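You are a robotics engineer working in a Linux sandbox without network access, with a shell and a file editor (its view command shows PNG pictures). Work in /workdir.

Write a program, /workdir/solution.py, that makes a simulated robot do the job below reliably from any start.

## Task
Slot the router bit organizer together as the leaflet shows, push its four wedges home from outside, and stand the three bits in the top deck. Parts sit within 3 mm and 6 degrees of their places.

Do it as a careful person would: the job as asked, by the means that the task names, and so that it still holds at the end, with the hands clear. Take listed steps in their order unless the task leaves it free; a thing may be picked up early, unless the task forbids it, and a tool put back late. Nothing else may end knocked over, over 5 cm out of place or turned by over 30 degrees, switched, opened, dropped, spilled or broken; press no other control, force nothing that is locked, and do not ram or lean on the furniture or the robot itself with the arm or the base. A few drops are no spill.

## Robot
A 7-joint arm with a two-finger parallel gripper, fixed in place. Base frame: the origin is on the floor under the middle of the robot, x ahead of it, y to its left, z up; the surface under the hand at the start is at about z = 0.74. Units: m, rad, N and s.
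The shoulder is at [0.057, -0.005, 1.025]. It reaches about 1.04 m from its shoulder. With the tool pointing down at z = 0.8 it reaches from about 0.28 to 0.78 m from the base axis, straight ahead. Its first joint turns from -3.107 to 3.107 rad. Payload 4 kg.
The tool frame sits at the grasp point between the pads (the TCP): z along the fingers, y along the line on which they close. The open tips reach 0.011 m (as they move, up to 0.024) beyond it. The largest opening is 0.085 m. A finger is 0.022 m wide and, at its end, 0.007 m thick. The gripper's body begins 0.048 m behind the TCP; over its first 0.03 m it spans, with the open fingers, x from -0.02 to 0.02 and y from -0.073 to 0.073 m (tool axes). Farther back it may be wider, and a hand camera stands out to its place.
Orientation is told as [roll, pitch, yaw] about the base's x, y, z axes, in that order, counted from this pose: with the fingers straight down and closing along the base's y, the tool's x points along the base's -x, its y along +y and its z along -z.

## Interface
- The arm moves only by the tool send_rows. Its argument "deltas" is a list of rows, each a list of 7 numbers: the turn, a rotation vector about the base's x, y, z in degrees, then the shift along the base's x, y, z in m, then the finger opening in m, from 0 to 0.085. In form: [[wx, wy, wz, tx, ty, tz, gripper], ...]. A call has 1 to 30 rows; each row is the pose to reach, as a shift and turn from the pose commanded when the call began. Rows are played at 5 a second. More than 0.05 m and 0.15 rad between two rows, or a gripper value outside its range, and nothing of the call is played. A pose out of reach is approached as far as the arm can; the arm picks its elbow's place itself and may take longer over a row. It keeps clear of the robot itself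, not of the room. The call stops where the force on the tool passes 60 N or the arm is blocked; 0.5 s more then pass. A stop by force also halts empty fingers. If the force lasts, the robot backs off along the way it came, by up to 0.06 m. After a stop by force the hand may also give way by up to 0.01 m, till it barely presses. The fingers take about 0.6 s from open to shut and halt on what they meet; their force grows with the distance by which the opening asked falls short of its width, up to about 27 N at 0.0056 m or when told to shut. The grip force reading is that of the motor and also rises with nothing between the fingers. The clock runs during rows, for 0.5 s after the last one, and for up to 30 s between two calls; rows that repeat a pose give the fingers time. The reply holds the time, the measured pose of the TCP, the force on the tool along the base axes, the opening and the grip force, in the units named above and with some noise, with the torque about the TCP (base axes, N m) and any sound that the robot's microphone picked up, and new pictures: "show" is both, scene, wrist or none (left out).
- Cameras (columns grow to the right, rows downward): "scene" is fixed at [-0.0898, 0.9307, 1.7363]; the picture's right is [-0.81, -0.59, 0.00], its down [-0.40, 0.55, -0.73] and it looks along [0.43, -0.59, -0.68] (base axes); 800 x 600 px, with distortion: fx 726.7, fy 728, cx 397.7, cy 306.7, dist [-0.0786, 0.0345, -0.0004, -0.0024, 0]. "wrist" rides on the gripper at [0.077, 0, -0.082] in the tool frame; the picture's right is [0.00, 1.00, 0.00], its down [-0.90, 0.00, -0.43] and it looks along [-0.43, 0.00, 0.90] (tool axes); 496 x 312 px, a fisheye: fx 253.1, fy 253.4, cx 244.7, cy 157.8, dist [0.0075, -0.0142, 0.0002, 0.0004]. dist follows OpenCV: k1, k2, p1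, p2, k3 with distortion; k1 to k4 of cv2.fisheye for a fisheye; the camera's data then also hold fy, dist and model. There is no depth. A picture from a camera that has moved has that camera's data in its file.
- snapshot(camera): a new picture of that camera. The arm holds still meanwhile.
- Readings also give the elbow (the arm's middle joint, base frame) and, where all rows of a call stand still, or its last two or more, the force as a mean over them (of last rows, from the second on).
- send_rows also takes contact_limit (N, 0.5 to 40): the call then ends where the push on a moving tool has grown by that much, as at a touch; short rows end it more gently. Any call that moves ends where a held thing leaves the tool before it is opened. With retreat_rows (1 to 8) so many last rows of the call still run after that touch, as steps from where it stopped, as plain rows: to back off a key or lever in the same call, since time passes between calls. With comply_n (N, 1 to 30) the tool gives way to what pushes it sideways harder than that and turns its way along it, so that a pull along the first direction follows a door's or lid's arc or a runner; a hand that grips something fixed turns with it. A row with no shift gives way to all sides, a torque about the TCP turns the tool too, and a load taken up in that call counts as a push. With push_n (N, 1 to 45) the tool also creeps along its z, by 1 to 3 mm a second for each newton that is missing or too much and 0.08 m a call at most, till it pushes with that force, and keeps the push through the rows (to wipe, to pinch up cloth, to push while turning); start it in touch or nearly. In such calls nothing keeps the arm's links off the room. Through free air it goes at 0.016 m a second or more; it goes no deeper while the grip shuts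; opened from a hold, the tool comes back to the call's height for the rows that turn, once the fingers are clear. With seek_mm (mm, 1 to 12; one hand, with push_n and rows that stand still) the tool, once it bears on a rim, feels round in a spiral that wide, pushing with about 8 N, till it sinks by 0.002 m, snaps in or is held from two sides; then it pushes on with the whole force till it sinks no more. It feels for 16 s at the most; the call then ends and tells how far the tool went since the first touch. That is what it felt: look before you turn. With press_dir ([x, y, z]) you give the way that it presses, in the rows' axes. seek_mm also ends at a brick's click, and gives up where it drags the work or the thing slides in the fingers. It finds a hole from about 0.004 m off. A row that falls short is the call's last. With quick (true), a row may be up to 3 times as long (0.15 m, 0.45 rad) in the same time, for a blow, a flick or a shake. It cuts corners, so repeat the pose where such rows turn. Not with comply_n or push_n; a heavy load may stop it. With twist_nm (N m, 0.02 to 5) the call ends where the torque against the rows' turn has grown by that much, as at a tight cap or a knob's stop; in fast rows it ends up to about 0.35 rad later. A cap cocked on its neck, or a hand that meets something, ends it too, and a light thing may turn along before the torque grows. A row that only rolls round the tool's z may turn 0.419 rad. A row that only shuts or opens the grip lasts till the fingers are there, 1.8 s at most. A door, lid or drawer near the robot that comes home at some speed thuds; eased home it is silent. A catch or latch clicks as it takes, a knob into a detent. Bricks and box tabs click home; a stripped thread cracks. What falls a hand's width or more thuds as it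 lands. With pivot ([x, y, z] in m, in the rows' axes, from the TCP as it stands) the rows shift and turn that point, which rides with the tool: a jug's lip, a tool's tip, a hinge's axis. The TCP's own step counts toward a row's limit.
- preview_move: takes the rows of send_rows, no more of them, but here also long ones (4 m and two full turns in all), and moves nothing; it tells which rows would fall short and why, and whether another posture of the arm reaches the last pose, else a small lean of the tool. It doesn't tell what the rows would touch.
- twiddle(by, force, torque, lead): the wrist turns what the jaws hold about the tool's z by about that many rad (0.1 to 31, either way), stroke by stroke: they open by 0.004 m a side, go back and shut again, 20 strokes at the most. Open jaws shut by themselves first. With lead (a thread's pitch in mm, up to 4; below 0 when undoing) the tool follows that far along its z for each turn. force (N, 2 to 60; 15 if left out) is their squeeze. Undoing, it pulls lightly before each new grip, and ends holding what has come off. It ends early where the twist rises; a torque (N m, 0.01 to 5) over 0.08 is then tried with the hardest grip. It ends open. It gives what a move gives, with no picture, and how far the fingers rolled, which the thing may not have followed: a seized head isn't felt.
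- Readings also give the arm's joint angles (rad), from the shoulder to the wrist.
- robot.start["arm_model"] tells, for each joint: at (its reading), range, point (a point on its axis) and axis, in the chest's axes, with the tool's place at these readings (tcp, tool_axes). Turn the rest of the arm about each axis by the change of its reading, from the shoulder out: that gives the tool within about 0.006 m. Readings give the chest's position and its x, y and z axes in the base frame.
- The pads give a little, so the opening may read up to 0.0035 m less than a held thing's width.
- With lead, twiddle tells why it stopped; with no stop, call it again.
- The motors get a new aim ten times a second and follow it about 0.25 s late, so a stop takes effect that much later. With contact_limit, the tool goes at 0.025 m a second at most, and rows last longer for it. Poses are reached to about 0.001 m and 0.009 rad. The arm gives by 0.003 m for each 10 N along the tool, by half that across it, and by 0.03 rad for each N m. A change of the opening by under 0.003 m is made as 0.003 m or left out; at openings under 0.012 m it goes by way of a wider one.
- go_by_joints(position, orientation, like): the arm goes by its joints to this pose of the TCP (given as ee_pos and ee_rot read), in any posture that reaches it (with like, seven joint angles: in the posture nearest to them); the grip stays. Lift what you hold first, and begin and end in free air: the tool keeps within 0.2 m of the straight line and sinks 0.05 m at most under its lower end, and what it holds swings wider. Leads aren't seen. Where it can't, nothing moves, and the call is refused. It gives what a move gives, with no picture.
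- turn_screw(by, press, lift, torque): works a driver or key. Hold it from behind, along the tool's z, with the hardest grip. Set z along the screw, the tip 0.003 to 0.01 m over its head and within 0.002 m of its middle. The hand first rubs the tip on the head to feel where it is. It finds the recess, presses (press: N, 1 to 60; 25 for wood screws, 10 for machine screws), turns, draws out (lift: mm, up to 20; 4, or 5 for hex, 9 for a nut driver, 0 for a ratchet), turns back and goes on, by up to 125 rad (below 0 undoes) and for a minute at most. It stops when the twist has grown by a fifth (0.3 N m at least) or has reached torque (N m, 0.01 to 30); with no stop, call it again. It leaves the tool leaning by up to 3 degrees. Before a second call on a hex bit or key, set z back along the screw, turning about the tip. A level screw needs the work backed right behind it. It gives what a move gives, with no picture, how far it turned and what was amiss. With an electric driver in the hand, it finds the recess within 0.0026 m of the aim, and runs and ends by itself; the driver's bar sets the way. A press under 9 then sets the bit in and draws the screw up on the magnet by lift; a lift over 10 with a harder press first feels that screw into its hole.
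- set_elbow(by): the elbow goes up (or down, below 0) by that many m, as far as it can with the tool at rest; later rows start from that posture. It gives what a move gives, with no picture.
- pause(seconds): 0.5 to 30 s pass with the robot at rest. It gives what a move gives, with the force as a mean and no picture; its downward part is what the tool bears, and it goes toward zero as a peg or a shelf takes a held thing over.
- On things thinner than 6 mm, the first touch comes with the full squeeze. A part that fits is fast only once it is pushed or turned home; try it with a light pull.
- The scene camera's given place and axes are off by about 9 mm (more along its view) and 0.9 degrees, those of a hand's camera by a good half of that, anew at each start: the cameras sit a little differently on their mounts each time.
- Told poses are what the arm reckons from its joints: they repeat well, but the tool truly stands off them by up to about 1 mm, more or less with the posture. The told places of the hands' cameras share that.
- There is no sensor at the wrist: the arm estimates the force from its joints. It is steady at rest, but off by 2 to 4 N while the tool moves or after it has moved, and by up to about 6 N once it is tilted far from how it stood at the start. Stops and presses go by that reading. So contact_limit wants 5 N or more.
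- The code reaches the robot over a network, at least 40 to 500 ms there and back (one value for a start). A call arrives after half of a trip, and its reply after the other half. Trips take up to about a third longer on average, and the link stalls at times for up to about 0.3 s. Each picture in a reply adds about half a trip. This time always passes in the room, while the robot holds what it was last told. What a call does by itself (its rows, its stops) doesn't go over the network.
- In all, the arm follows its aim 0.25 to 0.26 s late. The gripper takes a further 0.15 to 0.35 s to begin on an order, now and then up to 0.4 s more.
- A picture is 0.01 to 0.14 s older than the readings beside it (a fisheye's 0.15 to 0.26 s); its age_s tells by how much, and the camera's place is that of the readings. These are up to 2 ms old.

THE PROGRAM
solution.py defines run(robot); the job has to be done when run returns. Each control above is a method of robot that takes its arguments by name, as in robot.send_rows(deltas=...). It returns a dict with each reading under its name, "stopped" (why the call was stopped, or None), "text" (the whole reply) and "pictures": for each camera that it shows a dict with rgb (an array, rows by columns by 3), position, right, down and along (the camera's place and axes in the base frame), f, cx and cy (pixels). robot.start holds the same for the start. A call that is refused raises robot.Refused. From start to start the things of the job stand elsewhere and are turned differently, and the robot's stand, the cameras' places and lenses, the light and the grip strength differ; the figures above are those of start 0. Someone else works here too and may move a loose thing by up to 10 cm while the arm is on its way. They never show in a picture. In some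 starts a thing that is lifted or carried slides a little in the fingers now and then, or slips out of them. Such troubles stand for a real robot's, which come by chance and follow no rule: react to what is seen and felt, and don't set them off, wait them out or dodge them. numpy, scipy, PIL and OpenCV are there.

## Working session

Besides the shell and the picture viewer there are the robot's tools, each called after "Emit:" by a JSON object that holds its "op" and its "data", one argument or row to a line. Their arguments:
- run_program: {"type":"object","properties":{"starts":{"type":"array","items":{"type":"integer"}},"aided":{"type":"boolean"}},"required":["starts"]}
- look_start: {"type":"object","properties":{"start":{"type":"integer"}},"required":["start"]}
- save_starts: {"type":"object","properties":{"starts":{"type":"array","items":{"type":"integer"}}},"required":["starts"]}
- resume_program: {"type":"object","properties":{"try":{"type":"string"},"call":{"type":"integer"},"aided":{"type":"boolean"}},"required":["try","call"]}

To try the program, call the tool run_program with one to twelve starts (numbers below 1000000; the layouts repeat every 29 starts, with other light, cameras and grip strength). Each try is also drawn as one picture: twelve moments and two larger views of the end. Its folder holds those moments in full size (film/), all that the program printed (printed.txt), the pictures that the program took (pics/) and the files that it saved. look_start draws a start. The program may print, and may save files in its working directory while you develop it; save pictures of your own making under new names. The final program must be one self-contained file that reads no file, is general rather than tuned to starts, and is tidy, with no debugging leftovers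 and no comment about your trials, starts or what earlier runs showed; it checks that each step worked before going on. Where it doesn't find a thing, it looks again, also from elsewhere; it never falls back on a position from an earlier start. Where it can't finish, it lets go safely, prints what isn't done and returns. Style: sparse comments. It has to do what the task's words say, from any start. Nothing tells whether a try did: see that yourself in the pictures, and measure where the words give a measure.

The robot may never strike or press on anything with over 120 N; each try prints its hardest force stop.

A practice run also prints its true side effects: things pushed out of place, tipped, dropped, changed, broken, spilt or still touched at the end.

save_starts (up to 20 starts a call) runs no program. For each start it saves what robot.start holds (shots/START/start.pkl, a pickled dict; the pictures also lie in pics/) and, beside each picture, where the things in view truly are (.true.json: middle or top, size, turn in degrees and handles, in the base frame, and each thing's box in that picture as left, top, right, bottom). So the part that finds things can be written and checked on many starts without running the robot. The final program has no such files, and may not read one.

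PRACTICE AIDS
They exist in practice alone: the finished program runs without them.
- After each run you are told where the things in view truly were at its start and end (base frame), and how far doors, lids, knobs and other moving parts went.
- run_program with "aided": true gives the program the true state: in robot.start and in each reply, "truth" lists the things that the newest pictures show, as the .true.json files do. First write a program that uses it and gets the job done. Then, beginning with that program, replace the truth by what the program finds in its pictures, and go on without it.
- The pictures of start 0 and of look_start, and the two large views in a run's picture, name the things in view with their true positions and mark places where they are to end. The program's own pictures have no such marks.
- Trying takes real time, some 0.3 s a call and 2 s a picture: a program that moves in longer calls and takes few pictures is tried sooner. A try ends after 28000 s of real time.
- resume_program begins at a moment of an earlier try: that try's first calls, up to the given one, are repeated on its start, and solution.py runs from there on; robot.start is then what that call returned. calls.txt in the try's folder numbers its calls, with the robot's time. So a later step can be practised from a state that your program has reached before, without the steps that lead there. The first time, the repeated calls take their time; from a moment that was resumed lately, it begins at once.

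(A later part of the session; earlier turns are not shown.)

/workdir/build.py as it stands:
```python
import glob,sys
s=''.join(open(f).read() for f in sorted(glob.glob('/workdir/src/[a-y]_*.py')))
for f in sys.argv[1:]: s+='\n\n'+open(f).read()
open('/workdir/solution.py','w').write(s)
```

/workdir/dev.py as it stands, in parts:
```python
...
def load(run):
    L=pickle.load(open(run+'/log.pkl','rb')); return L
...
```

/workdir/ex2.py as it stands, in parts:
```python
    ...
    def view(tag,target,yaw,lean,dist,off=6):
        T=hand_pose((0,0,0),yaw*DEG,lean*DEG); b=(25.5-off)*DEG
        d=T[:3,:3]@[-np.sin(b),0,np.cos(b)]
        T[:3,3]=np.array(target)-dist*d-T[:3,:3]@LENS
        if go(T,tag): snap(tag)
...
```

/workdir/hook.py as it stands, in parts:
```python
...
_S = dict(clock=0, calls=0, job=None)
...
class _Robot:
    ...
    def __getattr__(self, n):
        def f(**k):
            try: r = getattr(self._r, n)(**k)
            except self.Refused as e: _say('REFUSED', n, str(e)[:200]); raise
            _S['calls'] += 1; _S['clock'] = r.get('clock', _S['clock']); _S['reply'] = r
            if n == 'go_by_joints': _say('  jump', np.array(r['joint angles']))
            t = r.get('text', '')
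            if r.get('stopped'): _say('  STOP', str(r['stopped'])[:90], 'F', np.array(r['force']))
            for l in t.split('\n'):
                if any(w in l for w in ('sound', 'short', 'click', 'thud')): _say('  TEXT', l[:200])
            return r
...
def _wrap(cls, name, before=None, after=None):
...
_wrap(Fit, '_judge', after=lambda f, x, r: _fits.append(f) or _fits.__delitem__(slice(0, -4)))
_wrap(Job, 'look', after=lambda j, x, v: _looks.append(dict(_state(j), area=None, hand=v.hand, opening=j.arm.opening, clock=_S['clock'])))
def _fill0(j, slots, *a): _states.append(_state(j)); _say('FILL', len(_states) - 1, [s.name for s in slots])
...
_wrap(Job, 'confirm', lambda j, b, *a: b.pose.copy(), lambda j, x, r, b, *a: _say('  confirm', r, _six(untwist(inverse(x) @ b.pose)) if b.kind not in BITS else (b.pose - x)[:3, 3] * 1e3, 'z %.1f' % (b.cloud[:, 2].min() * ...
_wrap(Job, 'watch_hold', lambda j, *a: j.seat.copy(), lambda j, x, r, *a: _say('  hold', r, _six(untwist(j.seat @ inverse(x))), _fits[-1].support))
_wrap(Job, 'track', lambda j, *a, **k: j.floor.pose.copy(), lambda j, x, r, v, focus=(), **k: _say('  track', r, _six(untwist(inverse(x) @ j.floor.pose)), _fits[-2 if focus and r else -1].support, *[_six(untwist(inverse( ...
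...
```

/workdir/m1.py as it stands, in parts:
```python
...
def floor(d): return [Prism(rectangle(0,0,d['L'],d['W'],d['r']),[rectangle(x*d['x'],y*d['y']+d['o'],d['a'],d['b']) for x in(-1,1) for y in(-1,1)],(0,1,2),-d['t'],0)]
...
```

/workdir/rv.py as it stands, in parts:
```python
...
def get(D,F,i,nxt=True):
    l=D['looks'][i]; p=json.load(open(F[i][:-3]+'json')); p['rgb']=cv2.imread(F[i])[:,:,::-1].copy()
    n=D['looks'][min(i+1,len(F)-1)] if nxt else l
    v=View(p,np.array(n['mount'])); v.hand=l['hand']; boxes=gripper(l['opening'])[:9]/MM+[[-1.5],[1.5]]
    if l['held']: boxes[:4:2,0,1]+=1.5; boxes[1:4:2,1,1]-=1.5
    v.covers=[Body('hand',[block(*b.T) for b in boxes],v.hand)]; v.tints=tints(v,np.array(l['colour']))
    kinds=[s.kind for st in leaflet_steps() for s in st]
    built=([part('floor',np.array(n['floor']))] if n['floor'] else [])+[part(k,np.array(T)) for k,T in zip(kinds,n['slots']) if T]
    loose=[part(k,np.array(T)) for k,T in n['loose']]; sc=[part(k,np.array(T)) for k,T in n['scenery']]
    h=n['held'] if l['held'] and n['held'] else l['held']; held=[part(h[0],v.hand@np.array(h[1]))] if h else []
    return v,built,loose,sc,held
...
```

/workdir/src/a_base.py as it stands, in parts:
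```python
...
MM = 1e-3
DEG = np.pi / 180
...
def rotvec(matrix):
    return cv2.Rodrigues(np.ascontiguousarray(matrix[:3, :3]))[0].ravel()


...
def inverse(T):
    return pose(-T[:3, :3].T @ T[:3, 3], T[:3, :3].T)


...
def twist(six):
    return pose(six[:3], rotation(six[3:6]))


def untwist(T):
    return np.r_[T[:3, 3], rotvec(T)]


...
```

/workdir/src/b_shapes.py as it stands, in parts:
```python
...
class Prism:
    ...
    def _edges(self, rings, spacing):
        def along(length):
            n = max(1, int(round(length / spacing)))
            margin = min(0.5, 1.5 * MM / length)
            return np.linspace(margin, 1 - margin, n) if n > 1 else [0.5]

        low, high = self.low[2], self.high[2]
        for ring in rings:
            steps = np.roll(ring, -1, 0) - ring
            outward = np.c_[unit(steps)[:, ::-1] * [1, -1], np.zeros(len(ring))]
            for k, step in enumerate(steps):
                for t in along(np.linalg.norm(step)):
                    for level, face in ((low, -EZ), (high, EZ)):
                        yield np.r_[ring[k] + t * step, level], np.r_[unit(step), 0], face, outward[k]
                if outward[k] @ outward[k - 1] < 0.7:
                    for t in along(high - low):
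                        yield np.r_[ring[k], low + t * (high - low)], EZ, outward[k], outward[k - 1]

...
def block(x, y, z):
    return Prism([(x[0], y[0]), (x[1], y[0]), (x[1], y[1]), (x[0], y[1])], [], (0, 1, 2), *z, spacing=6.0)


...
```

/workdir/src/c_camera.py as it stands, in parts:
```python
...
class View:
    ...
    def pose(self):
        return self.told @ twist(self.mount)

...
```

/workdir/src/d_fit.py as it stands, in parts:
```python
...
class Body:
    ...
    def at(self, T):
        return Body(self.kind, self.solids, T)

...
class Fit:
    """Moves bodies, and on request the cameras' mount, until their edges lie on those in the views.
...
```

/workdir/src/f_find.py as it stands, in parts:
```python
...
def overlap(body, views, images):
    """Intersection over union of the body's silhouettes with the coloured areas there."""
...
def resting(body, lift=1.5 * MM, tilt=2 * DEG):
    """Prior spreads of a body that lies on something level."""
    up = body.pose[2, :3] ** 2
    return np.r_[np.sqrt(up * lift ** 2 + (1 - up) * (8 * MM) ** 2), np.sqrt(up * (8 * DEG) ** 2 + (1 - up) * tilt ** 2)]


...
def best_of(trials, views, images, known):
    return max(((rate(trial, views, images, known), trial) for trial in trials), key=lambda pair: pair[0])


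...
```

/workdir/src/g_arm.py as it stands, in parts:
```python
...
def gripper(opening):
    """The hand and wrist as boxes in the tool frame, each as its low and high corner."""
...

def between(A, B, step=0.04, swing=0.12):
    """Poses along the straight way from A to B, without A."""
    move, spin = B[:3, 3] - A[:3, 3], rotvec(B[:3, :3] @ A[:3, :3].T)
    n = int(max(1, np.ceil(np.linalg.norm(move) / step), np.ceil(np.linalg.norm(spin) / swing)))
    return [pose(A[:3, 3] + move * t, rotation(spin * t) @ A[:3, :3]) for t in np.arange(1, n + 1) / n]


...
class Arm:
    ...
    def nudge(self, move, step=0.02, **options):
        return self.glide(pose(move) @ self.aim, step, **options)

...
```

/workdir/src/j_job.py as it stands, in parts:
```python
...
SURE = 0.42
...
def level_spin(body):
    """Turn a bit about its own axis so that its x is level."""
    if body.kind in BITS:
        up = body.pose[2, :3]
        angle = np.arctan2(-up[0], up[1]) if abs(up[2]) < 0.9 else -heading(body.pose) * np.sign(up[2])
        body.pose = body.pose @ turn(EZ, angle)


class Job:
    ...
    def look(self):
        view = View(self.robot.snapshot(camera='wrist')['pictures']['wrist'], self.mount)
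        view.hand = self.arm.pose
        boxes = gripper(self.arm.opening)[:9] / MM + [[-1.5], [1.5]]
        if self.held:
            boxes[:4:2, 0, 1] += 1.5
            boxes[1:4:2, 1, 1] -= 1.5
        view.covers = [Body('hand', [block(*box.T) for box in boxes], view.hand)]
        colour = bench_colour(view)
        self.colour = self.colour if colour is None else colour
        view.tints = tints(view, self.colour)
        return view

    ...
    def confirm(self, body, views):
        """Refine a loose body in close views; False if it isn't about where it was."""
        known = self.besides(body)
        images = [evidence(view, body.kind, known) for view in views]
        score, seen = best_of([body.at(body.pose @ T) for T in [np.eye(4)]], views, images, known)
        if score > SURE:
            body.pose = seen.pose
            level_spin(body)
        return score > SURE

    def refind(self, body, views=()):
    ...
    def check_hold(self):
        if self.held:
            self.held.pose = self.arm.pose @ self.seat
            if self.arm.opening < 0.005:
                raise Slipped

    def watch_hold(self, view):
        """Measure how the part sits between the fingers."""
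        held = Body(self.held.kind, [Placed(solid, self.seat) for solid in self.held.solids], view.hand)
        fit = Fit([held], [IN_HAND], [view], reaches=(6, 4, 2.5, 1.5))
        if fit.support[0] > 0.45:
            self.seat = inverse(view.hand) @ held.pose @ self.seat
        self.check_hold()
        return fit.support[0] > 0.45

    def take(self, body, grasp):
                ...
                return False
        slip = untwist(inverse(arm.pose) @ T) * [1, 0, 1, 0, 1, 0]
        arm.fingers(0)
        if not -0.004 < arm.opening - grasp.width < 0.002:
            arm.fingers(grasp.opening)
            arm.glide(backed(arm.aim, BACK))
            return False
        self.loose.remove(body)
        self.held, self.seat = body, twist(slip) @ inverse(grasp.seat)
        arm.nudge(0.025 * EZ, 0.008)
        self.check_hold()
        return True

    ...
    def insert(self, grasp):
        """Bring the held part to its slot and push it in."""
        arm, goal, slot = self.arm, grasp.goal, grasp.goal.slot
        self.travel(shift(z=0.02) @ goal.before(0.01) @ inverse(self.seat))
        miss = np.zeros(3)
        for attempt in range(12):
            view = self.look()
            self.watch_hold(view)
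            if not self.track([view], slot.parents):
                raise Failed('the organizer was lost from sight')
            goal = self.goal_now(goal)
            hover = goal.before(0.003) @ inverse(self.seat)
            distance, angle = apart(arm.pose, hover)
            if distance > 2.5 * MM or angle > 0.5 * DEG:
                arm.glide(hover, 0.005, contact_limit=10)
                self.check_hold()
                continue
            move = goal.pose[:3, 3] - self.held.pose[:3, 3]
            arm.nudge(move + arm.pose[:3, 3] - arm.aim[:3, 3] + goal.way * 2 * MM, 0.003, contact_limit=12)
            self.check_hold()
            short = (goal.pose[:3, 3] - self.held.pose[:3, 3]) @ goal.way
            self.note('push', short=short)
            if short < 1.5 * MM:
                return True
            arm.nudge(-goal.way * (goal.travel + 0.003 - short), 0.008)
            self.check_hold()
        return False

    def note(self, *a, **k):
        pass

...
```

View /workdir/start0/pics/000_scene.png

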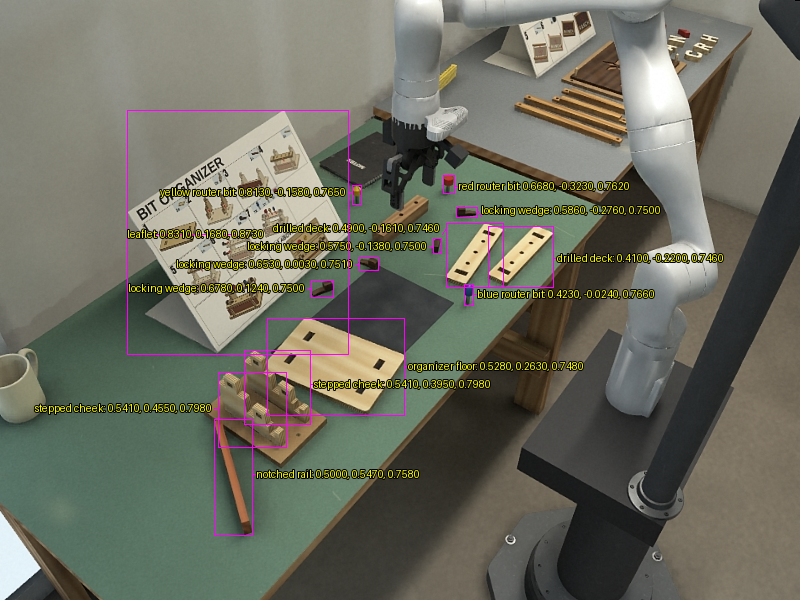

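```bash
cd /workdir; ls runs/009_start0; cat runs/009_start0/log.txt | cut -c1-200; python rv.py 009_start0 "[19,20,21,22]" 2 1.6
```

```text
calls.txt
dev.pkl
film
film.png
log.txt
pics
printed.txt
solution.py
6 c2 p0   jump [ 0.86  0.44  0.02  1.34 -0.27  1.42  1.8 ]
22 c14 p5   jump [-0.97  0.44  0.01  1.34 -0.26  1.41  1.79]
42 c22 p8   jump [ 0.73  0.69  0.02  1.36  0.27  1.16 -1.89]
43 c24 p9 survey [ 3.41 -2.13 -5.53  0.12 -0.15  0.12] ['floor', 'cheek', 'cheek', 'deck', 'deck', 'rail', 'red bit', 'yellow bit', 'blue bit', 'wedge', 'wedge', 'wedge', 'wedge', 'rack', 'block', 'le
43 c24 p9 FILL 0 ['left cheek', 'right cheek']
43 c24 p9  take cheek [541. 395. 798.] cost 0.1 lean 1 open 30/24 seat [ 0.   8.  70.5] -> left cheek
69 c26 p10   confirm False [0. 0. 0. 0. 0. 0.] z 742.2 [0.75]
91 c42 p18   refind cheek False [541. 395. 798.] [-0.01 -0.    1.  ]
91 c42 p18  took False opening 85.3
91 c42 p18 FILL 1 ['left cheek', 'right cheek']
91 c42 p18  take cheek [541. 455. 798.] cost 0.1 lean 1 open 30/24 seat [ 0.   8.  70.5] -> left cheek
100 c44 p19   confirm True [-0.07  0.39 -0.27  0.34  0.11 -0.2 ] z 742.4 [0.78]
102 c46 p20   confirm True [ 0.16  0.01 -0.04 -0.04 -0.37  0.02] z 742.4 [0.82]
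111 c51 p20  took True opening 11.9
119 c53 p20   jump [ 0.59  0.58  0.01  1.7  -0.01  0.87  1.15]
120 c55 p21   hold True [-0.4   0.23 -0.1  -0.08 -0.12  0.14] [0.91]
120 c55 p21   track True [-0.29 -0.15  0.02  0.13 -0.09  0.05] [0.88] [0.88]
122 c57 p22   hold True [-0.39  0.15 -0.36 -0.26 -2.68  0.08] [0.78]
122 c57 p22   track True [ 0.14  0.25  0.24 -0.07 -0.08 -0.02] [0.78] [0.78]
123 c59 p23   hold True [-0.47  0.03 -0.11 -0.05 -0.11  0.03] [0.75]
123 c59 p23   track True [-0.04 -0.7  -0.03  0.03  0.02  0.07] [0.88] [0.88]
125 c60 p23   STOP stopped in row 4: the force on the tool changed by as much as was asked; the commanded pos F [ 1.7  1.1 -0.4]
125 c60 p23    push short 12.17 F [ 1.7  1.1 -0.4]
126 c62 p24   hold True [ 0.08  0.1  -0.27  0.14 -1.2   0.11] [0.79]
126 c62 p24   track True [-0.02 -0.15 -0.27  0.02  0.04 -0.02] [0.86] [0.86]
127 c64 p25   hold True [-0.06  0.02  0.05  0.04  0.03  0.02] [0.76]
127 c64 p25   track True [-0.08  0.12  0.19 -0.05  0.05 -0.03] [0.91] [0.91]
129 c65 p25   STOP stopped in row 5: the force on the tool changed by as much as was asked; the commanded pos F [-0.8  0.3 -1.3]
129 c65 p25    push short 11.81 F [-0.8  0.3 -1.3]
130 c67 p26   hold True [ 1.28  0.14 -0.04  0.01 -2.2  -0.06] [0.71]
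130 c67 p26   track True [ 0.49  0.29 -0.1   0.04  0.03 -0.02] [0.91] [0.91]
131 c69 p27   hold True [-0.42 -0.03 -0.26 -0.03 -0.58 -0.03] [0.71]
131 c69 p27   track True [-0.42 -0.19  0.   -0.08 -0.1  -0.06] [0.94] [0.94]
133 c70 p27   STOP stopped in row 4: the force on the tool changed by as much as was asked; the commanded pos F [ 0.4  0.3 -2. ]
133 c70 p27    push short 12.77 F [ 0.4  0.3 -2. ]
134 c72 p28   hold True [ 0.23 -0.12 -0.06 -0.04 -0.74 -0.01] [0.73]
134 c72 p28   track True [ 0.04  0.43  0.16 -0.06  0.09  0.02] [0.93] [0.93]
135 c74 p29   hold True [-0.31 -0.16 -0.18 -0.07  0.12 -0.01] [0.7]
135 c74 p29   track True [-0.23 -0.37 -0.1   0.01  0.03  0.1 ] [0.94] [0.94]
137 c75 p29   STOP stopped in row 5: the force on the tool changed by as much as was asked; the commanded pos F [-0.5  1.1 -0.2]
137 c75 p29    push short 12.2 F [-0.5  1.1 -0.2]
138 c77 p30   hold True [ 1.28 -0.06 -0.23  0.27 -0.93  0.11] [0.67]
138 c77 p30   track True [ 0.06 -0.19 -0.01  0.01 -0.08 -0.01] [0.94] [0.94]
139 c79 p31   hold True [1.05 0.17 0.44 0.15 1.73 0.06] [0.88]
139 c79 p31   track True [ 0.13  0.46  0.05  0.09 -0.03  0.02] [0.93] [0.93]
140 c81 p32   hold True [-0.02 -0.02  0.56 -0.02  0.22  0.05] [0.84]
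140 c81 p32   track True [ 0.18  0.   -0.14  0.    0.06 -0.06] [0.93] [0.93]
142 c82 p32    push short -0.23 F [0.3 1.8 3.3]
146 c85 p33   track True [-0.3  -0.17 -0.02  0.02  0.23  0.13] [0.91] [ 0.18 -0.02 -0.01  0.01 -0.14  0.08] [0.74]
146 c85 p33 FILL 2 ['right cheek']
146 c85 p33 END real 170 cpu 34
```

View /workdir/v/a.jpg

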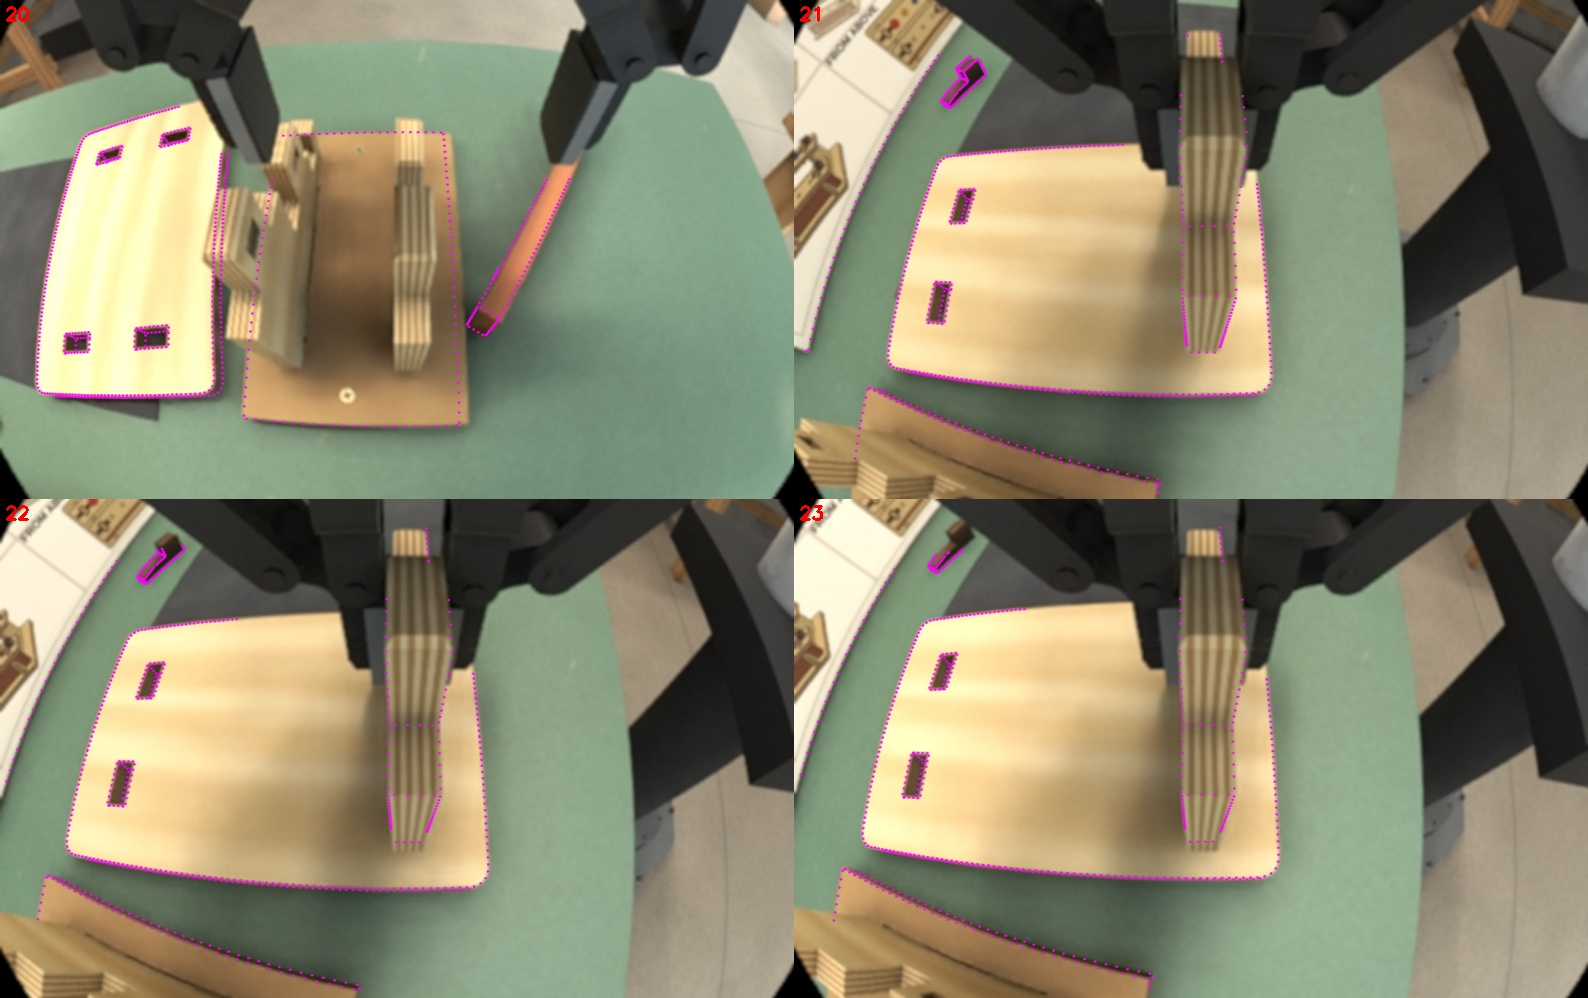

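```bash
cd /workdir; python - <<'E'
import re
def sub(f,a,b,n=1):
    s=open(f).read(); assert a in s,(f,a); open(f,'w').write(s.replace(a,b) if n==0 else s.replace(a,b,n))
sub('src/b_shapes.py','outward[k] @ outward[k - 1] < 0.7','outward[k] @ outward[k - 1] < 0.75')
sub('src/j_job.py','''        boxes = gripper(self.arm.opening)[:9] / MM + [[-1.5], [1.5]]
        if self.held:
            boxes[:4:2, 0, 1] += 1.5
            boxes[1:4:2, 1, 1] -= 1.5
        view.covers = [Body('hand', [block(*box.T) for box in boxes], view.hand)]
''','''        view.covers = [hand_body(view.hand, self.arm.opening, self.held is not None)]
''')
sub('src/g_arm.py','''def between(''','''def hand_body(T, opening, holding):
    """What the hand hides from its camera."""
    boxes = gripper(opening)[:9] / MM + [[-1.5], [1.5]]
    if holding:
        boxes[:8:2, 0, 1] += 2.5
        boxes[1:8:2, 1, 1] -= 2.5
    return Body('hand', [block(*box.T) for box in boxes], T)


def between(''')
sub('rv.py','''; boxes=gripper(l['opening'])[:9]/MM+[[-1.5],[1.5]]
    if l['held']: boxes[:4:2,0,1]+=1.5; boxes[1:4:2,1,1]-=1.5
    v.covers=[Body('hand',[block(*b.T) for b in boxes],v.hand)];''','''
    v.covers=[hand_body(v.hand,l['opening'],bool(l['held']))];''')
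sub('src/j_job.py','''        score, seen = best_of([body.at(body.pose @ T) for T in [np.eye(4)]], views, images, known)
        if score > SURE:
            body.pose = seen.pose
            level_spin(body)
        return score > SURE
''','''        seen = body.at(body.pose)
        fit = Fit([seen], [resting(seen)], views, known, reaches=(6, 4, 2.5, 1.5))
        support = fit.matched[0, -1] / (fit.sighted[0, -1] + 2)
        there = support * (0.7 if body.kind == 'cheek' else overlap(seen, views[-1:], images[-1:])) > SURE
        if there:
            body.pose = seen.pose
            level_spin(body)
        return there
''')
sub('src/j_job.py','''        if fit.support[0] > 0.45:
            self.seat = inverse(view.hand) @ held.pose @ self.seat
''','''        self.note('inhand', d=untwist(inverse(view.hand) @ held.pose) * [1, 1, 1, 1e-3 / DEG, 1e-3 / DEG, 1e-3 / DEG], s=fit.support / 1e3)
''')
sub('src/j_job.py','''        self.held, self.seat = body, twist(slip) @ inverse(grasp.seat)
''','''        self.held, self.seat = body, twist(slip) @ inverse(grasp.seat)
        self.watch_hold(self.look())
''')
sub('src/j_job.py','''            arm.nudge(move + arm.pose[:3, 3] - arm.aim[:3, 3] + goal.way * 2 * MM, 0.003, contact_limit=12)
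            self.check_hold()
            short = (goal.pose[:3, 3] - self.held.pose[:3, 3]) @ goal.way
            self.note('push', short=short)''','''            arm.nudge(move + arm.pose[:3, 3] - arm.aim[:3, 3] + goal.way * 2 * MM, 0.003, contact_limit=10)
            self.check_hold()
            short = (goal.pose[:3, 3] - self.held.pose[:3, 3]) @ goal.way
            self.note('push', short=short, off=self.floor.pose[:3, :3].T @ (self.held.pose - goal.pose)[:3, 3],
                      rot=rotvec(inverse(goal.pose) @ self.held.pose) / DEG / 1e3)''')
sub('hook.py',"_wrap(Job, 'watch_hold'","#_wrap(Job, 'watch_hold'")
sub('hook.py',"_S['reply'] = r\n","""_S['reply'] = r
            if 'truth' in r: _S['truth'] = r['truth']
""")
sub('hook.py',"opening=j.arm.opening, clock","truth=_S.get('truth'), opening=j.arm.opening, clock")
E
cat > res.py <<'E'
import sys,pickle,os
D=pickle.load(open(f'runs/{sys.argv[1]}/dev.pkl','rb')); s=D['states'][int(sys.argv[2])]
open('resume_state.py','w').write('RESUME = '+repr(s)+'\n')
os.system('python build.py resume_state.py hook.py '+' '.join(sys.argv[3:])); print('call',s['calls'])
E
python build.py hook.py; python -c "
import json;t=json.load(open('shots/0/pics/000_scene.true.json')) if False else None
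import glob;print(glob.glob('shots/0/**/*.json',recursive=True))"; head -c 700 $(ls shots/0/pics/*scene.true.json)
```

```text
['shots/0/pics/000_wrist.true.json', 'shots/0/pics/000_wrist.json', 'shots/0/pics/000_scene.json', 'shots/0/pics/000_scene.true.json']
{"time_s": 0.0, "things": [{"name": "organizer floor", "centre": [0.528, 0.263, 0.748], "size": [0.218, 0.148, 0.012], "yaw": 9.0, "tilt": 0, "foot_top_z": [0.742, 0.754], "box": [267, 318, 404, 415]}, {"name": "stepped cheek", "centre": [0.541, 0.395, 0.798], "size": [0.012, 0.131, 0.111], "yaw": -90.0, "tilt": 0, "foot_top_z": [0.743, 0.854], "box": [244, 350, 310, 424]}, {"name": "stepped cheek", "centre": [0.541, 0.455, 0.798], "size": [0.012, 0.131, 0.111], "yaw": -90.0, "tilt": 0, "foot_top_z": [0.743, 0.854], "box": [218, 372, 286, 447]}, {"name": "notched rail", "centre": [0.5, 0.547, 0.758], "size": [0.2, 0.012, 0.035], "yaw": -32.0, "tilt": 0, "foot_top_z": [0.74, 0.775], "box": [2
```

Emit:
{"op": "run_program", "data": {
  "starts": [0,1,2,3],
  "aided": true
}}

```text
start 0: the program ran to its end; ended at 116 s after 70 calls; force stops 0; side effects: bits cheek0 is still touched; picture: runs/010_start0/film.png
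truly, at the start (base frame, m): organizer floor middle [0.528, 0.263, 0.748], turned 9.0 degrees; stepped cheek middle [0.541, 0.395, 0.798], turned -90.0 degrees; stepped cheek middle [0.541, 0.455, 0.798], turned -90.0 degrees; notched rail middle [0.5, 0.547, 0.758], turned -32.0 degrees; drilled deck middle [0.41, -0.22, 0.746], turned -90.0 degrees; locking wedge middle [0.653, 0.003, 0.751], turned -178.0 degrees; locking wedge middle [0.586, -0.276, 0.75], turned 43.0 degrees; drilled deck middle [0.49, -0.161, 0.746], turned -81.0 degrees; locking wedge middle [0.678, 0.124, 0.75], turned -113.0 degrees; locking wedge middle [0.575, -0.138, 0.75], turned 117.0 degrees; red router bit middle [0.668, -0.323, 0.762], turned 22.0 degrees; yellow router bit middle [0.813, -0.158, 0.765], turned 155.0 degrees; blue router bit middle [0.423, -0.024, 0.766], turned -157.0 degrees; leaflet middle [0.831, 0.168, 0.873], turned -86.0 degrees
truly, at the end (base frame, m): organizer floor middle [0.53, 0.259, 0.748], turned 10.0 degrees; stepped cheek middle [0.457, 0.243, 0.811], turned 9.0 degrees; stepped cheek middle [0.541, 0.455, 0.798], turned -90.0 degrees; notched rail middle [0.5, 0.547, 0.758], turned -32.0 degrees; drilled deck middle [0.41, -0.22, 0.746], turned -90.0 degrees; locking wedge middle [0.586, -0.276, 0.75], turned 43.0 degrees; drilled deck middle [0.49, -0.161, 0.746], turned -81.0 degrees; locking wedge middle [0.678, 0.124, 0.75], turned -113.0 degrees; locking wedge middle [0.575, -0.138, 0.75], turned 117.0 degrees; red router bit middle [0.668, -0.323, 0.762], turned 22.0 degrees; blue router bit middle [0.423, -0.024, 0.766], turned -157.0 degrees; leaflet middle [0.831, 0.168, 0.873], turned -86.0 degrees
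the left cheek would not go in

start 1: the program ran to its end; ended at 299 s after 134 calls; force stops 0; side effects: bits deck1 is still touched; picture: runs/010_start1/film.png
truly, at the start (base frame, m): organizer floor middle [0.328, 0.417, 0.748], turned -46.0 degrees; stepped cheek middle [0.174, 0.591, 0.798], turned -45.0 degrees; stepped cheek middle [0.132, 0.634, 0.798], turned -45.0 degrees; notched rail middle [0.01, 0.719, 0.758], turned -14.0 degrees; drilled deck middle [0.447, 0.107, 0.746], turned -33.0 degrees; locking wedge middle [0.451, 0.474, 0.751], turned 153.0 degrees; locking wedge middle [0.568, 0.23, 0.75], turned -52.0 degrees; drilled deck middle [0.559, 0.147, 0.746], turned -45.0 degrees; locking wedge middle [0.537, 0.351, 0.75], turned 44.0 degrees; locking wedge middle [0.418, 0.298, 0.752], turned 160.0 degrees; red router bit middle [0.632, 0.233, 0.762], turned 59.0 degrees; yellow router bit middle [0.515, 0.296, 0.765], turned -56.0 degrees; blue router bit middle [0.69, 0.135, 0.766], turned 35.0 degrees
truly, at the end (base frame, m): organizer floor middle [0.328, 0.417, 0.748], turned -46.0 degrees; stepped cheek middle [0.273, 0.469, 0.799], turned -46.0 degrees; stepped cheek middle [0.378, 0.362, 0.799], turned -46.0 degrees; notched rail middle [0.291, 0.381, 0.772], turned -46.0 degrees; drilled deck middle [0.447, 0.107, 0.746], turned -33.0 degrees; locking wedge middle [0.451, 0.474, 0.751], turned 153.0 degrees; locking wedge middle [0.568, 0.23, 0.75], turned -52.0 degrees; drilled deck middle [0.309, 0.398, 0.825], turned -46.0 degrees; locking wedge middle [0.537, 0.351, 0.75], turned 44.0 degrees; locking wedge middle [0.418, 0.298, 0.752], turned 160.0 degrees; red router bit middle [0.632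, 0.233, 0.762], turned 59.0 degrees; yellow router bit middle [0.515, 0.296, 0.765], turned -56.0 degrees; blue router bit middle [0.69, 0.135, 0.766], turned 35.0 degrees; leaflet middle [0.626, 0.54, 0.873], turned -38.0 degrees
the lower deck would not go in

start 2: the program ran to its end; ended at 123 s after 67 calls; force stops 0; side effects: bits cheek0 is still touched; picture: runs/010_start2/film.png
truly, at the start (base frame, m): organizer floor middle [0.46, 0.159, 0.748], turned -94.0 degrees; stepped cheek middle [0.492, 0.345, 0.798], turned -90.0 degrees; stepped cheek middle [0.492, 0.405, 0.798], turned -90.0 degrees; notched rail middle [0.418, 0.517, 0.758], turned 52.0 degrees; drilled deck middle [0.321, -0.304, 0.746], turned -82.0 degrees; locking wedge middle [0.592, -0.02, 0.752], turned 87.0 degrees; locking wedge middle [0.416, -0.056, 0.752], turned 132.0 degrees; drilled deck middle [0.437, -0.247, 0.746], turned -84.0 degrees; locking wedge middle [0.542, -0.005, 0.752], turned 97.0 degrees; locking wedge middle [0.377, 0.004, 0.751], turned 178.0 degrees; red router bit middle [0.554, -0.317, 0.762], turned 12.0 degrees; yellow router bit middle [0.499, -0.054, 0.767], turned -1.0 degrees; blue router bit middle [0.376, -0.108, 0.766], turned -27.0 degrees; leaflet middle [0.744, 0.226, 0.873], turned -93.0 degrees
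truly, at the end (base frame, m): organizer floor middle [0.458, 0.159, 0.748], turned -93.0 degrees; stepped cheek middle [0.457, 0.234, 0.81], turned -93.0 degrees; stepped cheek middle [0.492, 0.405, 0.798], turned -90.0 degrees; notched rail middle [0.418, 0.517, 0.758], turned 52.0 degrees; drilled deck middle [0.321, -0.304, 0.746], turned -82.0 degrees; locking wedge middle [0.592, -0.02, 0.752], turned 87.0 degrees; locking wedge middle [0.416, -0.056, 0.752], turned 132.0 degrees; drilled deck middle [0.437, -0.247, 0.746], turned -84.0 degrees; locking wedge middle [0.542, -0.005, 0.752], turned 97.0 degrees; locking wedge middle [0.377, 0.004, 0.751], turned 178.0 degrees; red router bit middle [0.554, -0.317, 0.762], turned 12.0 degrees; yellow router bit middle [0.499, -0.054, 0.767], turned -1.0 degrees; blue router bit middle [0.376, -0.108, 0.766], turned -27.0 degrees; leaflet middle [0.744, 0.226, 0.873], turned -93.0 degrees
the left cheek would not go in

start 3: the program ran to its end; ended at 225 s after 114 calls; force stops 0; side effects: bits deck0 is still touched; picture: runs/010_start3/film.png
truly, at the start (base frame, m): organizer floor middle [0.506, 0.112, 0.748], turned -166.0 degrees; stepped cheek middle [0.441, 0.295, 0.798], turned -90.0 degrees; stepped cheek middle [0.441, 0.355, 0.798], turned -90.0 degrees; notched rail middle [0.471, 0.509, 0.758], turned 148.0 degrees; drilled deck middle [0.311, -0.181, 0.746], turned 98.0 degrees; locking wedge middle [0.482, -0.162, 0.75], turned -32.0 degrees; locking wedge middle [0.635, -0.276, 0.75], turned 23.0 degrees; drilled deck middle [0.39, -0.25, 0.746], turned -91.0 degrees; locking wedge middle [0.463, -0.101, 0.752], turned 65.0 degrees; locking wedge middle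 [0.465, -0.336, 0.75], turned -49.0 degrees; red router bit middle [0.416, -0.081, 0.764], turned 27.0 degrees; yellow router bit middle [0.611, -0.02, 0.765], turned -75.0 degrees; blue router bit middle [0.654, -0.316, 0.766], turned -100.0 degrees
truly, at the end (base frame, m): organizer floor middle [0.506, 0.112, 0.748], turned -166.0 degrees; stepped cheek middle [0.577, 0.134, 0.799], turned -166.0 degrees; stepped cheek middle [0.432, 0.097, 0.799], turned -166.0 degrees; notched rail middle [0.493, 0.163, 0.772], turned -166.0 degrees; drilled deck middle [0.512, 0.081, 0.89], turned -166.0 degrees; locking wedge middle [0.482, -0.162, 0.75], turned -32.0 degrees; locking wedge middle [0.635, -0.276, 0.75], turned 23.0 degrees; drilled deck middle [0.615, 0.169, 0.801], turned 15.0 degrees; locking wedge middle [0.463, -0.101, 0.752], turned 65.0 degrees; locking wedge middle [0.465, -0.336, 0.75], turned -49.0 degrees; red router bit middle [0.416, -0.081, 0.764], turned 27.0 degrees; yellow router bit middle [0.611, -0.02, 0.765], turned -75.0 degrees; blue router bit middle [0.654, -0.316, 0.766], turned -100.0 degrees; leaflet middle [0.787, 0.02, 0.873], turned -96.0 degrees
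the organizer was lost from sight
```

```bash
cd /workdir; cat > lg.sh <<'E'
#!/bin/bash
# lg.sh RUN [from] [to] : compact log
sed -n "${2:-1},${3:-\$}p" runs/$1/log.txt | grep -v -e 'jump' -e 'STOP stopped in row .*: the force on the tool changed' | sed -e 's/  */ /g' -e 's/\[ /[/g' -e 's/ \]/]/g' | cut -c1-${W:-170}
E
chmod +x lg.sh; ./lg.sh 010_start0 | head -24; echo; ./lg.sh 010_start2 | head -22
```

```text
42 c24 p9 survey [3.41 -2.41 -5.27 0.11 -0.14 0.24] ['floor', 'cheek', 'cheek', 'deck', 'deck', 'rail', 'red bit', 'yellow bit', 'blue bit', 'wedge', 'wedge', 'wedge', 'w
42 c24 p9 FILL 0 ['left cheek', 'right cheek']
42 c24 p9 take cheek [542. 395. 798.] cost 0.1 lean 0 open 30/24 seat [0. 8. 70.5] -> left cheek
61 c26 p10 confirm True [-0.91 -0.09 0.46 0.12 0.23 0.29] z 742.5 [0.72]
63 c28 p11 confirm True [0.69 0.51 1.14 0.33 -0.38 -0.39] z 743.5 [0.76]
70 c33 p12 inhand d [0.35 -0.14 0.99 -0.19 0.04 -0.07] s [0.9] F [0. 2.5 2.1]
72 c34 p12 took True opening 11.9
81 c38 p13 inhand d [-0.51 0.1 1.2 -0.07 -0.5 0.16] s [0.88] F [1. 1.3 -2.2]
81 c38 p13 track True [-0.36 -0.2 0.14 0.15 -0.1 0.] [0.82] [0.82]
83 c40 p14 inhand d [-0.01 0.15 0.84 -0.05 -0.32 0.14] s [0.89] F [0.7 1.3 0.7]
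83 c40 p14 track True [0.24 0.3 0.15 -0.05 -0.09 0.03] [0.75] [0.75]
85 c41 p14 push short 2.34 off [0.1 -0.31 2.34] rot [0.17 0.24 -0.23] F [-2. 1. 8.8]
87 c43 p15 inhand d [-0.57 0.32 1.05 0.06 -0.26 0.05] s [0.91] F [0.1 -0.8 -1.8]
87 c43 p15 track True [-0.07 -1.24 -0.16 0.02 0.04 0.17] [0.72] [0.72]
88 c45 p16 inhand d [0.06 0.34 1. 0.09 -0.3 0.09] s [0.92] F [1.8 -1.2 -0.9]
88 c45 p16 track True [0.38 -0.13 -0.13 0.03 -0.02 0.08] [0.74] [0.74]
90 c46 p16 push short 2.8 off [0.32 -0.27 2.8] rot [0.06 0.22 0.03] F [0.7 1.5 2.5]
91 c48 p17 inhand d [-0.07 0.25 1.3 0.05 -0.24 0.11] s [0.93] F [0.1 -0.3 -1.]
91 c48 p17 track True [0.14 -0.77 -0.04 -0.02 0.06 0.22] [0.78] [0.78]
94 c49 p17 push short 2.66 off [0.36 0.65 2.66] rot [0.08 0.16 -0.18] F [-0.4 -0.5 1.6]
95 c51 p18 inhand d [-0.03 0.13 1.36 0.03 -0.19 0.11] s [0.9] F [-0.2 -0.3 -0.4]
95 c51 p18 track True [0.24 -0.06 0.05 -0.02 0.03 -0.03] [0.78] [0.78]
97 c52 p18 push short 2.56 off [0.52 0.61 2.56] rot [0.1 0.12 -0.04] F [-1.3 0.3 9.3]
98 c54 p19 inhand d [-0.12 0.29 0.93 0.02 -0.05 0.13] s [0.9] F [0.5 0.5 -1.1]

49 c24 p9 survey [6.05 -1.72 -4.84 -0.24 0.01 0.23] ['floor', 'cheek', 'cheek', 'deck', 'deck', 'rail', 'red bit', 'yellow bit', 'blue bit', 'wedge', 'wedge', 'wedge', 'w
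49 c24 p9 FILL 0 ['left cheek', 'right cheek']
49 c24 p9 take cheek [491. 346. 798.] cost 0.0 lean 1 open 30/24 seat [0. 8. 70.5] -> left cheek
70 c26 p10 confirm True [0.52 0.58 0.09 0.5 0.02 0.05] z 742.8 [0.79]
73 c28 p11 confirm True [0.99 1.34 2.02 0.42 -0.21 0.06] z 744.5 [0.77]
82 c33 p12 inhand d [-0.88 0.58 1.17 0.18 -0.38 -0.35] s [0.88] F [-2.3 2.2 1.7]
84 c34 p12 took True opening 12.0
87 c36 p13 inhand d [-0.43 0.49 0.93 0.14 -0.36 -0.3] s [0.87] F [-1. 0.1 -0.7]
87 c36 p13 track True [0.52 0.04 0.27 0.05 -0.03 0.05] [0.95] [0.95]
90 c38 p14 inhand d [-0.37 0.31 0.94 0.08 -0.31 -0.21] s [0.92] F [-0.9 -0.1 1.]
90 c38 p14 track True [-0.16 0. 0.08 0.1 -0.03 -0.] [0.77] [0.77]
93 c39 p14 push short 2.38 off [0.19 0.26 2.38] rot [0.38 -0.09 -0.18] F [-2.1 0. 8.1]
94 c41 p15 inhand d [-0.7 0.34 1.11 0.08 -0.29 -0.23] s [0.91] F [-1. 0.4 -1.2]
94 c41 p15 track True [0.31 -1.72 0.01 -0.05 0. 0.53] [0.76] [0.76]
96 c43 p16 inhand d [-0.87 0.65 1.52 0.13 -0.43 -0.27] s [0.91] F [1. 0. -1.1]
96 c43 p16 track True [-0.17 -0.02 -0.2 -0.05 -0.37 0.09] [0.76] [0.76]
98 c45 p17 inhand d [-0.66 0.37 1.39 0.21 -0.43 -0.23] s [0.92] F [0.2 0.7 -0.2]
98 c45 p17 track True [-0.06 0.07 0.03 0.01 0.07 0.08] [0.79] [0.79]
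100 c46 p17 push short 14.42 off [-0.15 -0.01 14.42] rot [-0.21 -0.08 -0.01] F [0.1 0.1 0.1]
101 c48 p18 inhand d [-0.71 0.2 1.09 0.16 -0.32 -0.2] s [0.91] F [0.4 0.1 0.2]
101 c48 p18 track True [-0.14 -0.03 0.02 0.02 -0.03 -0.01] [0.79] [0.79]
103 c49 p18 push short 14.24 off [0.25 -0.09 14.24] rot [-0.23 -0.17 0.05] F [0.2 0.3 0.3]
```

```bash
cd /workdir; ./lg.sh 010_start3 | grep -v -e 'inhand' -e confirm
```

```text
45 c24 p9 survey [-0.43 -0.19 5.94 -0.53 -0.32 0.07] ['floor', 'cheek', 'cheek', 'deck', 'deck', 'rail', 'red bit', 'yellow bit', 'blue bit', 'wedge', 'wedge', 'wedge', '
45 c24 p9 FILL 0 ['left cheek', 'right cheek']
45 c24 p9 take cheek [441. 355. 798.] cost 0.0 lean 0 open 30/24 seat [0. 8. 70.5] -> right cheek
80 c34 p12 took True opening 12.1
85 c36 p13 track True [0.26 -0.02 0.24 -0.14 0.1 0.02] [0.98] [0.98]
88 c38 p14 track True [0.01 0.12 0.01 0.09 0.07 0.02] [0.96] [0.96]
90 c39 p14 push short 0.17 off [-0.53 -0.1 0.17] rot [-0.02 0.07 -0.09] F [-0.3 -1.3 3.]
94 c42 p15 track True [0.23 -0.04 -0.42 0.15 0.12 -0.11] [0.92] [-0.05 0.14 0.07 0.07 0.05 -0.07] [0.78]
94 c42 p15 FILL 1 ['left cheek']
94 c42 p15 take cheek [441. 295. 798.] cost 0.0 lean 0 open 30/24 seat [0. 8. 70.5] -> left cheek
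111 c52 p18 took True opening 12.1
116 c54 p19 track True [0.08 -0.15 0.55 -0.04 0.09 0.2] [0.89] [0.89]
119 c56 p20 track True [0. 0.09 0.36 -0.14 0.06 -0.06] [0.9] [0.9]
121 c57 p20 push short -0.99 off [-0.23 -0.33 -0.99] rot [0.26 -0.19 0.] F [-2.3 0.9 2.6]
125 c60 p21 track True [-0.31 0.07 -0.29 0.13 -0.15 -0.] [0.87] [0.01 0.23 0.01 0.1 0. 0.05] [0.77]
125 c60 p21 FILL 2 ['rail']
125 c60 p21 take rail [470. 509. 757.] cost 0.1 lean 1 open 30/24 seat [28. 0. 34.5] -> rail
141 c70 p24 took True opening 12.1
145 c72 p25 track True [-0.11 -0.16 -0.4 -0.19 -0.21 -0.05] [0.84] [0.13 0.13 0.01 0.19 -0.14 -0.02] [-0.14 0.54 0.05 0.06 0.03 -0.1] [0.84 0.68]
148 c74 p26 track True [0.11 0.43 0.31 -0.16 0.08 -0.02] [0.88] [0.08 0.29 -0.02 0.26 -0.09 0.03] [-0.03 0.31 0.09 0.08 0.04 -0.04] [0.83 0.74]
151 c75 p26 push short 15.85 off [-0.84 -0.5 15.85] rot [-0.44 -0.14 -0.03] F [-4.2 -0.5 0.4]
153 c77 p27 track True [0.02 -0.45 -0.08 0.19 -0.17 -0.31] [0.86] [-0.01 0.31 -0.02 0.32 0.03 -0.13] [-0.03 0.36 0.1 0.09 0.03 -0.04] [0.82 0.76]
156 c78 p27 push short 18.83 off [0.46 0.32 18.83] rot [-0.02 0.09 0.32] F [-2.6 -0.6 0.3]
158 c80 p28 track True [-0.11 0.39 -0.18 -0.08 0.13 0.27] [0.88] [0.13 0.33 -0.03 0.36 -0.07 -0.03] [-0.06 0.58 0.09 0.09 0.02 -0.12] [0.85 0.78]
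162 c81 p28 push short 0.92 off [0.06 -0.8 0.92] rot [-0.1 0.34 -0.02] F [-2.1 -2.4 6.2]
166 c84 p29 track True [-0.08 -0.33 0.4 -0.01 -0.03 -0.13] [0.87] [0.21 0.41 -0.15 0.01 -0.05 0.1] [0.95]
166 c84 p29 FILL 3 ['lower deck']
166 c84 p29 take deck [390. -250. 746.] cost 0.5 lean 0 open 64/58 seat [0. 0. 24.3] -> lower deck
184 c94 p32 took True opening 45.9
190 c96 p33 track True [0.14 0.14 0.22 -0.19 0.02 0.17] [0.68] [0.13 0.32 -0.04 0.35 -0.08 -0.06] [-0.05 0.56 0.12 0.05 0.04 -0.05] [0.47 1.]
193 c98 p34 track True [0.25 0.34 -0.22 -0.06 -0.1 -0.1] [0.73] [0.05 0.47 -0.15 0.37 -0.03 -0.05] [0.06 0.38 0.17 0.1 -0.01 -0.03] [0.55 0.7]
196 c99 p34 push short 0.91 off [-0.79 -0.26 0.91] rot [-0.16 0.66 0.35] F [-3.8 -1.3 5.9]
200 c102 p35 track True [-0.2 -0.38 -0.14 0.1 0.21 -0.01] [0.55] [0.04 0.3 -0.12 -0. 0.08 0.08] [0.17]
200 c102 p35 FILL 4 ['top deck']
200 c102 p35 take deck [311. -181. 746.] cost 0.9 lean 7 open 64/58 seat [2.6 0. 25.5] -> top deck
219 c112 p38 took True opening 45.9
225 c114 p39 track False [0. 0. 0. 0. 0. 0.] [0.25] [0.05 0.47 -0.15 0.37 -0.03 -0.05] [0.06 0.38 0.17 0.1 -0.01 -0.03] [0.25]
225 c114 p39 END real 268 cpu 25
```

```bash
cd /workdir; grep -e 'p3[0-9]' runs/010_start3/log.txt | grep -e inhand -e confirm | cut -c1-150; python rv.py 010_start3 "[10,11,31,32,33,34]" 3 1.25
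```

```text
171 c86 p30   confirm True [-0.36 -0.24 -0.11 -0.14 -0.09 -0.06] z 739.2 [0.83]
173 c88 p31   confirm True [-0.03  0.18  0.1   0.13 -0.02  0.01] z 739.3 [0.88]
182 c93 p32    inhand d [ 1.41  0.69  0.49 -0.09  0.31  0.71] s [0.33] F [-1.5 -0.3  1.7]
190 c96 p33    inhand d [ 0.58  0.58 -0.25 -0.06 -0.22  0.62] s [0.35] F [-2.9 -1.3 -1.4]
193 c98 p34    inhand d [ 1.7  -0.03 -2.04 -0.    1.35  0.49] s [0.3] F [-2.3 -1.6 -0.4]
206 c104 p36   confirm True [ 0.47  0.22 -0.03 -0.1   0.04 -0.18] z 739.5 [0.78]
208 c106 p37   confirm True [-0.08 -0.19  0.02 -0.08  0.03  0.03] z 739.5 [0.86]
217 c111 p38    inhand d [-0.14  0.37  0.09 -0.04 -0.12 -0.08] s [0.98] F [-2.2 -0.4  0.7]
225 c114 p39    inhand d [-0.37  0.55  0.03 -0.06 -0.1  -0.06] s [0.93] F [-0.9 -1.4 -1.7]
```

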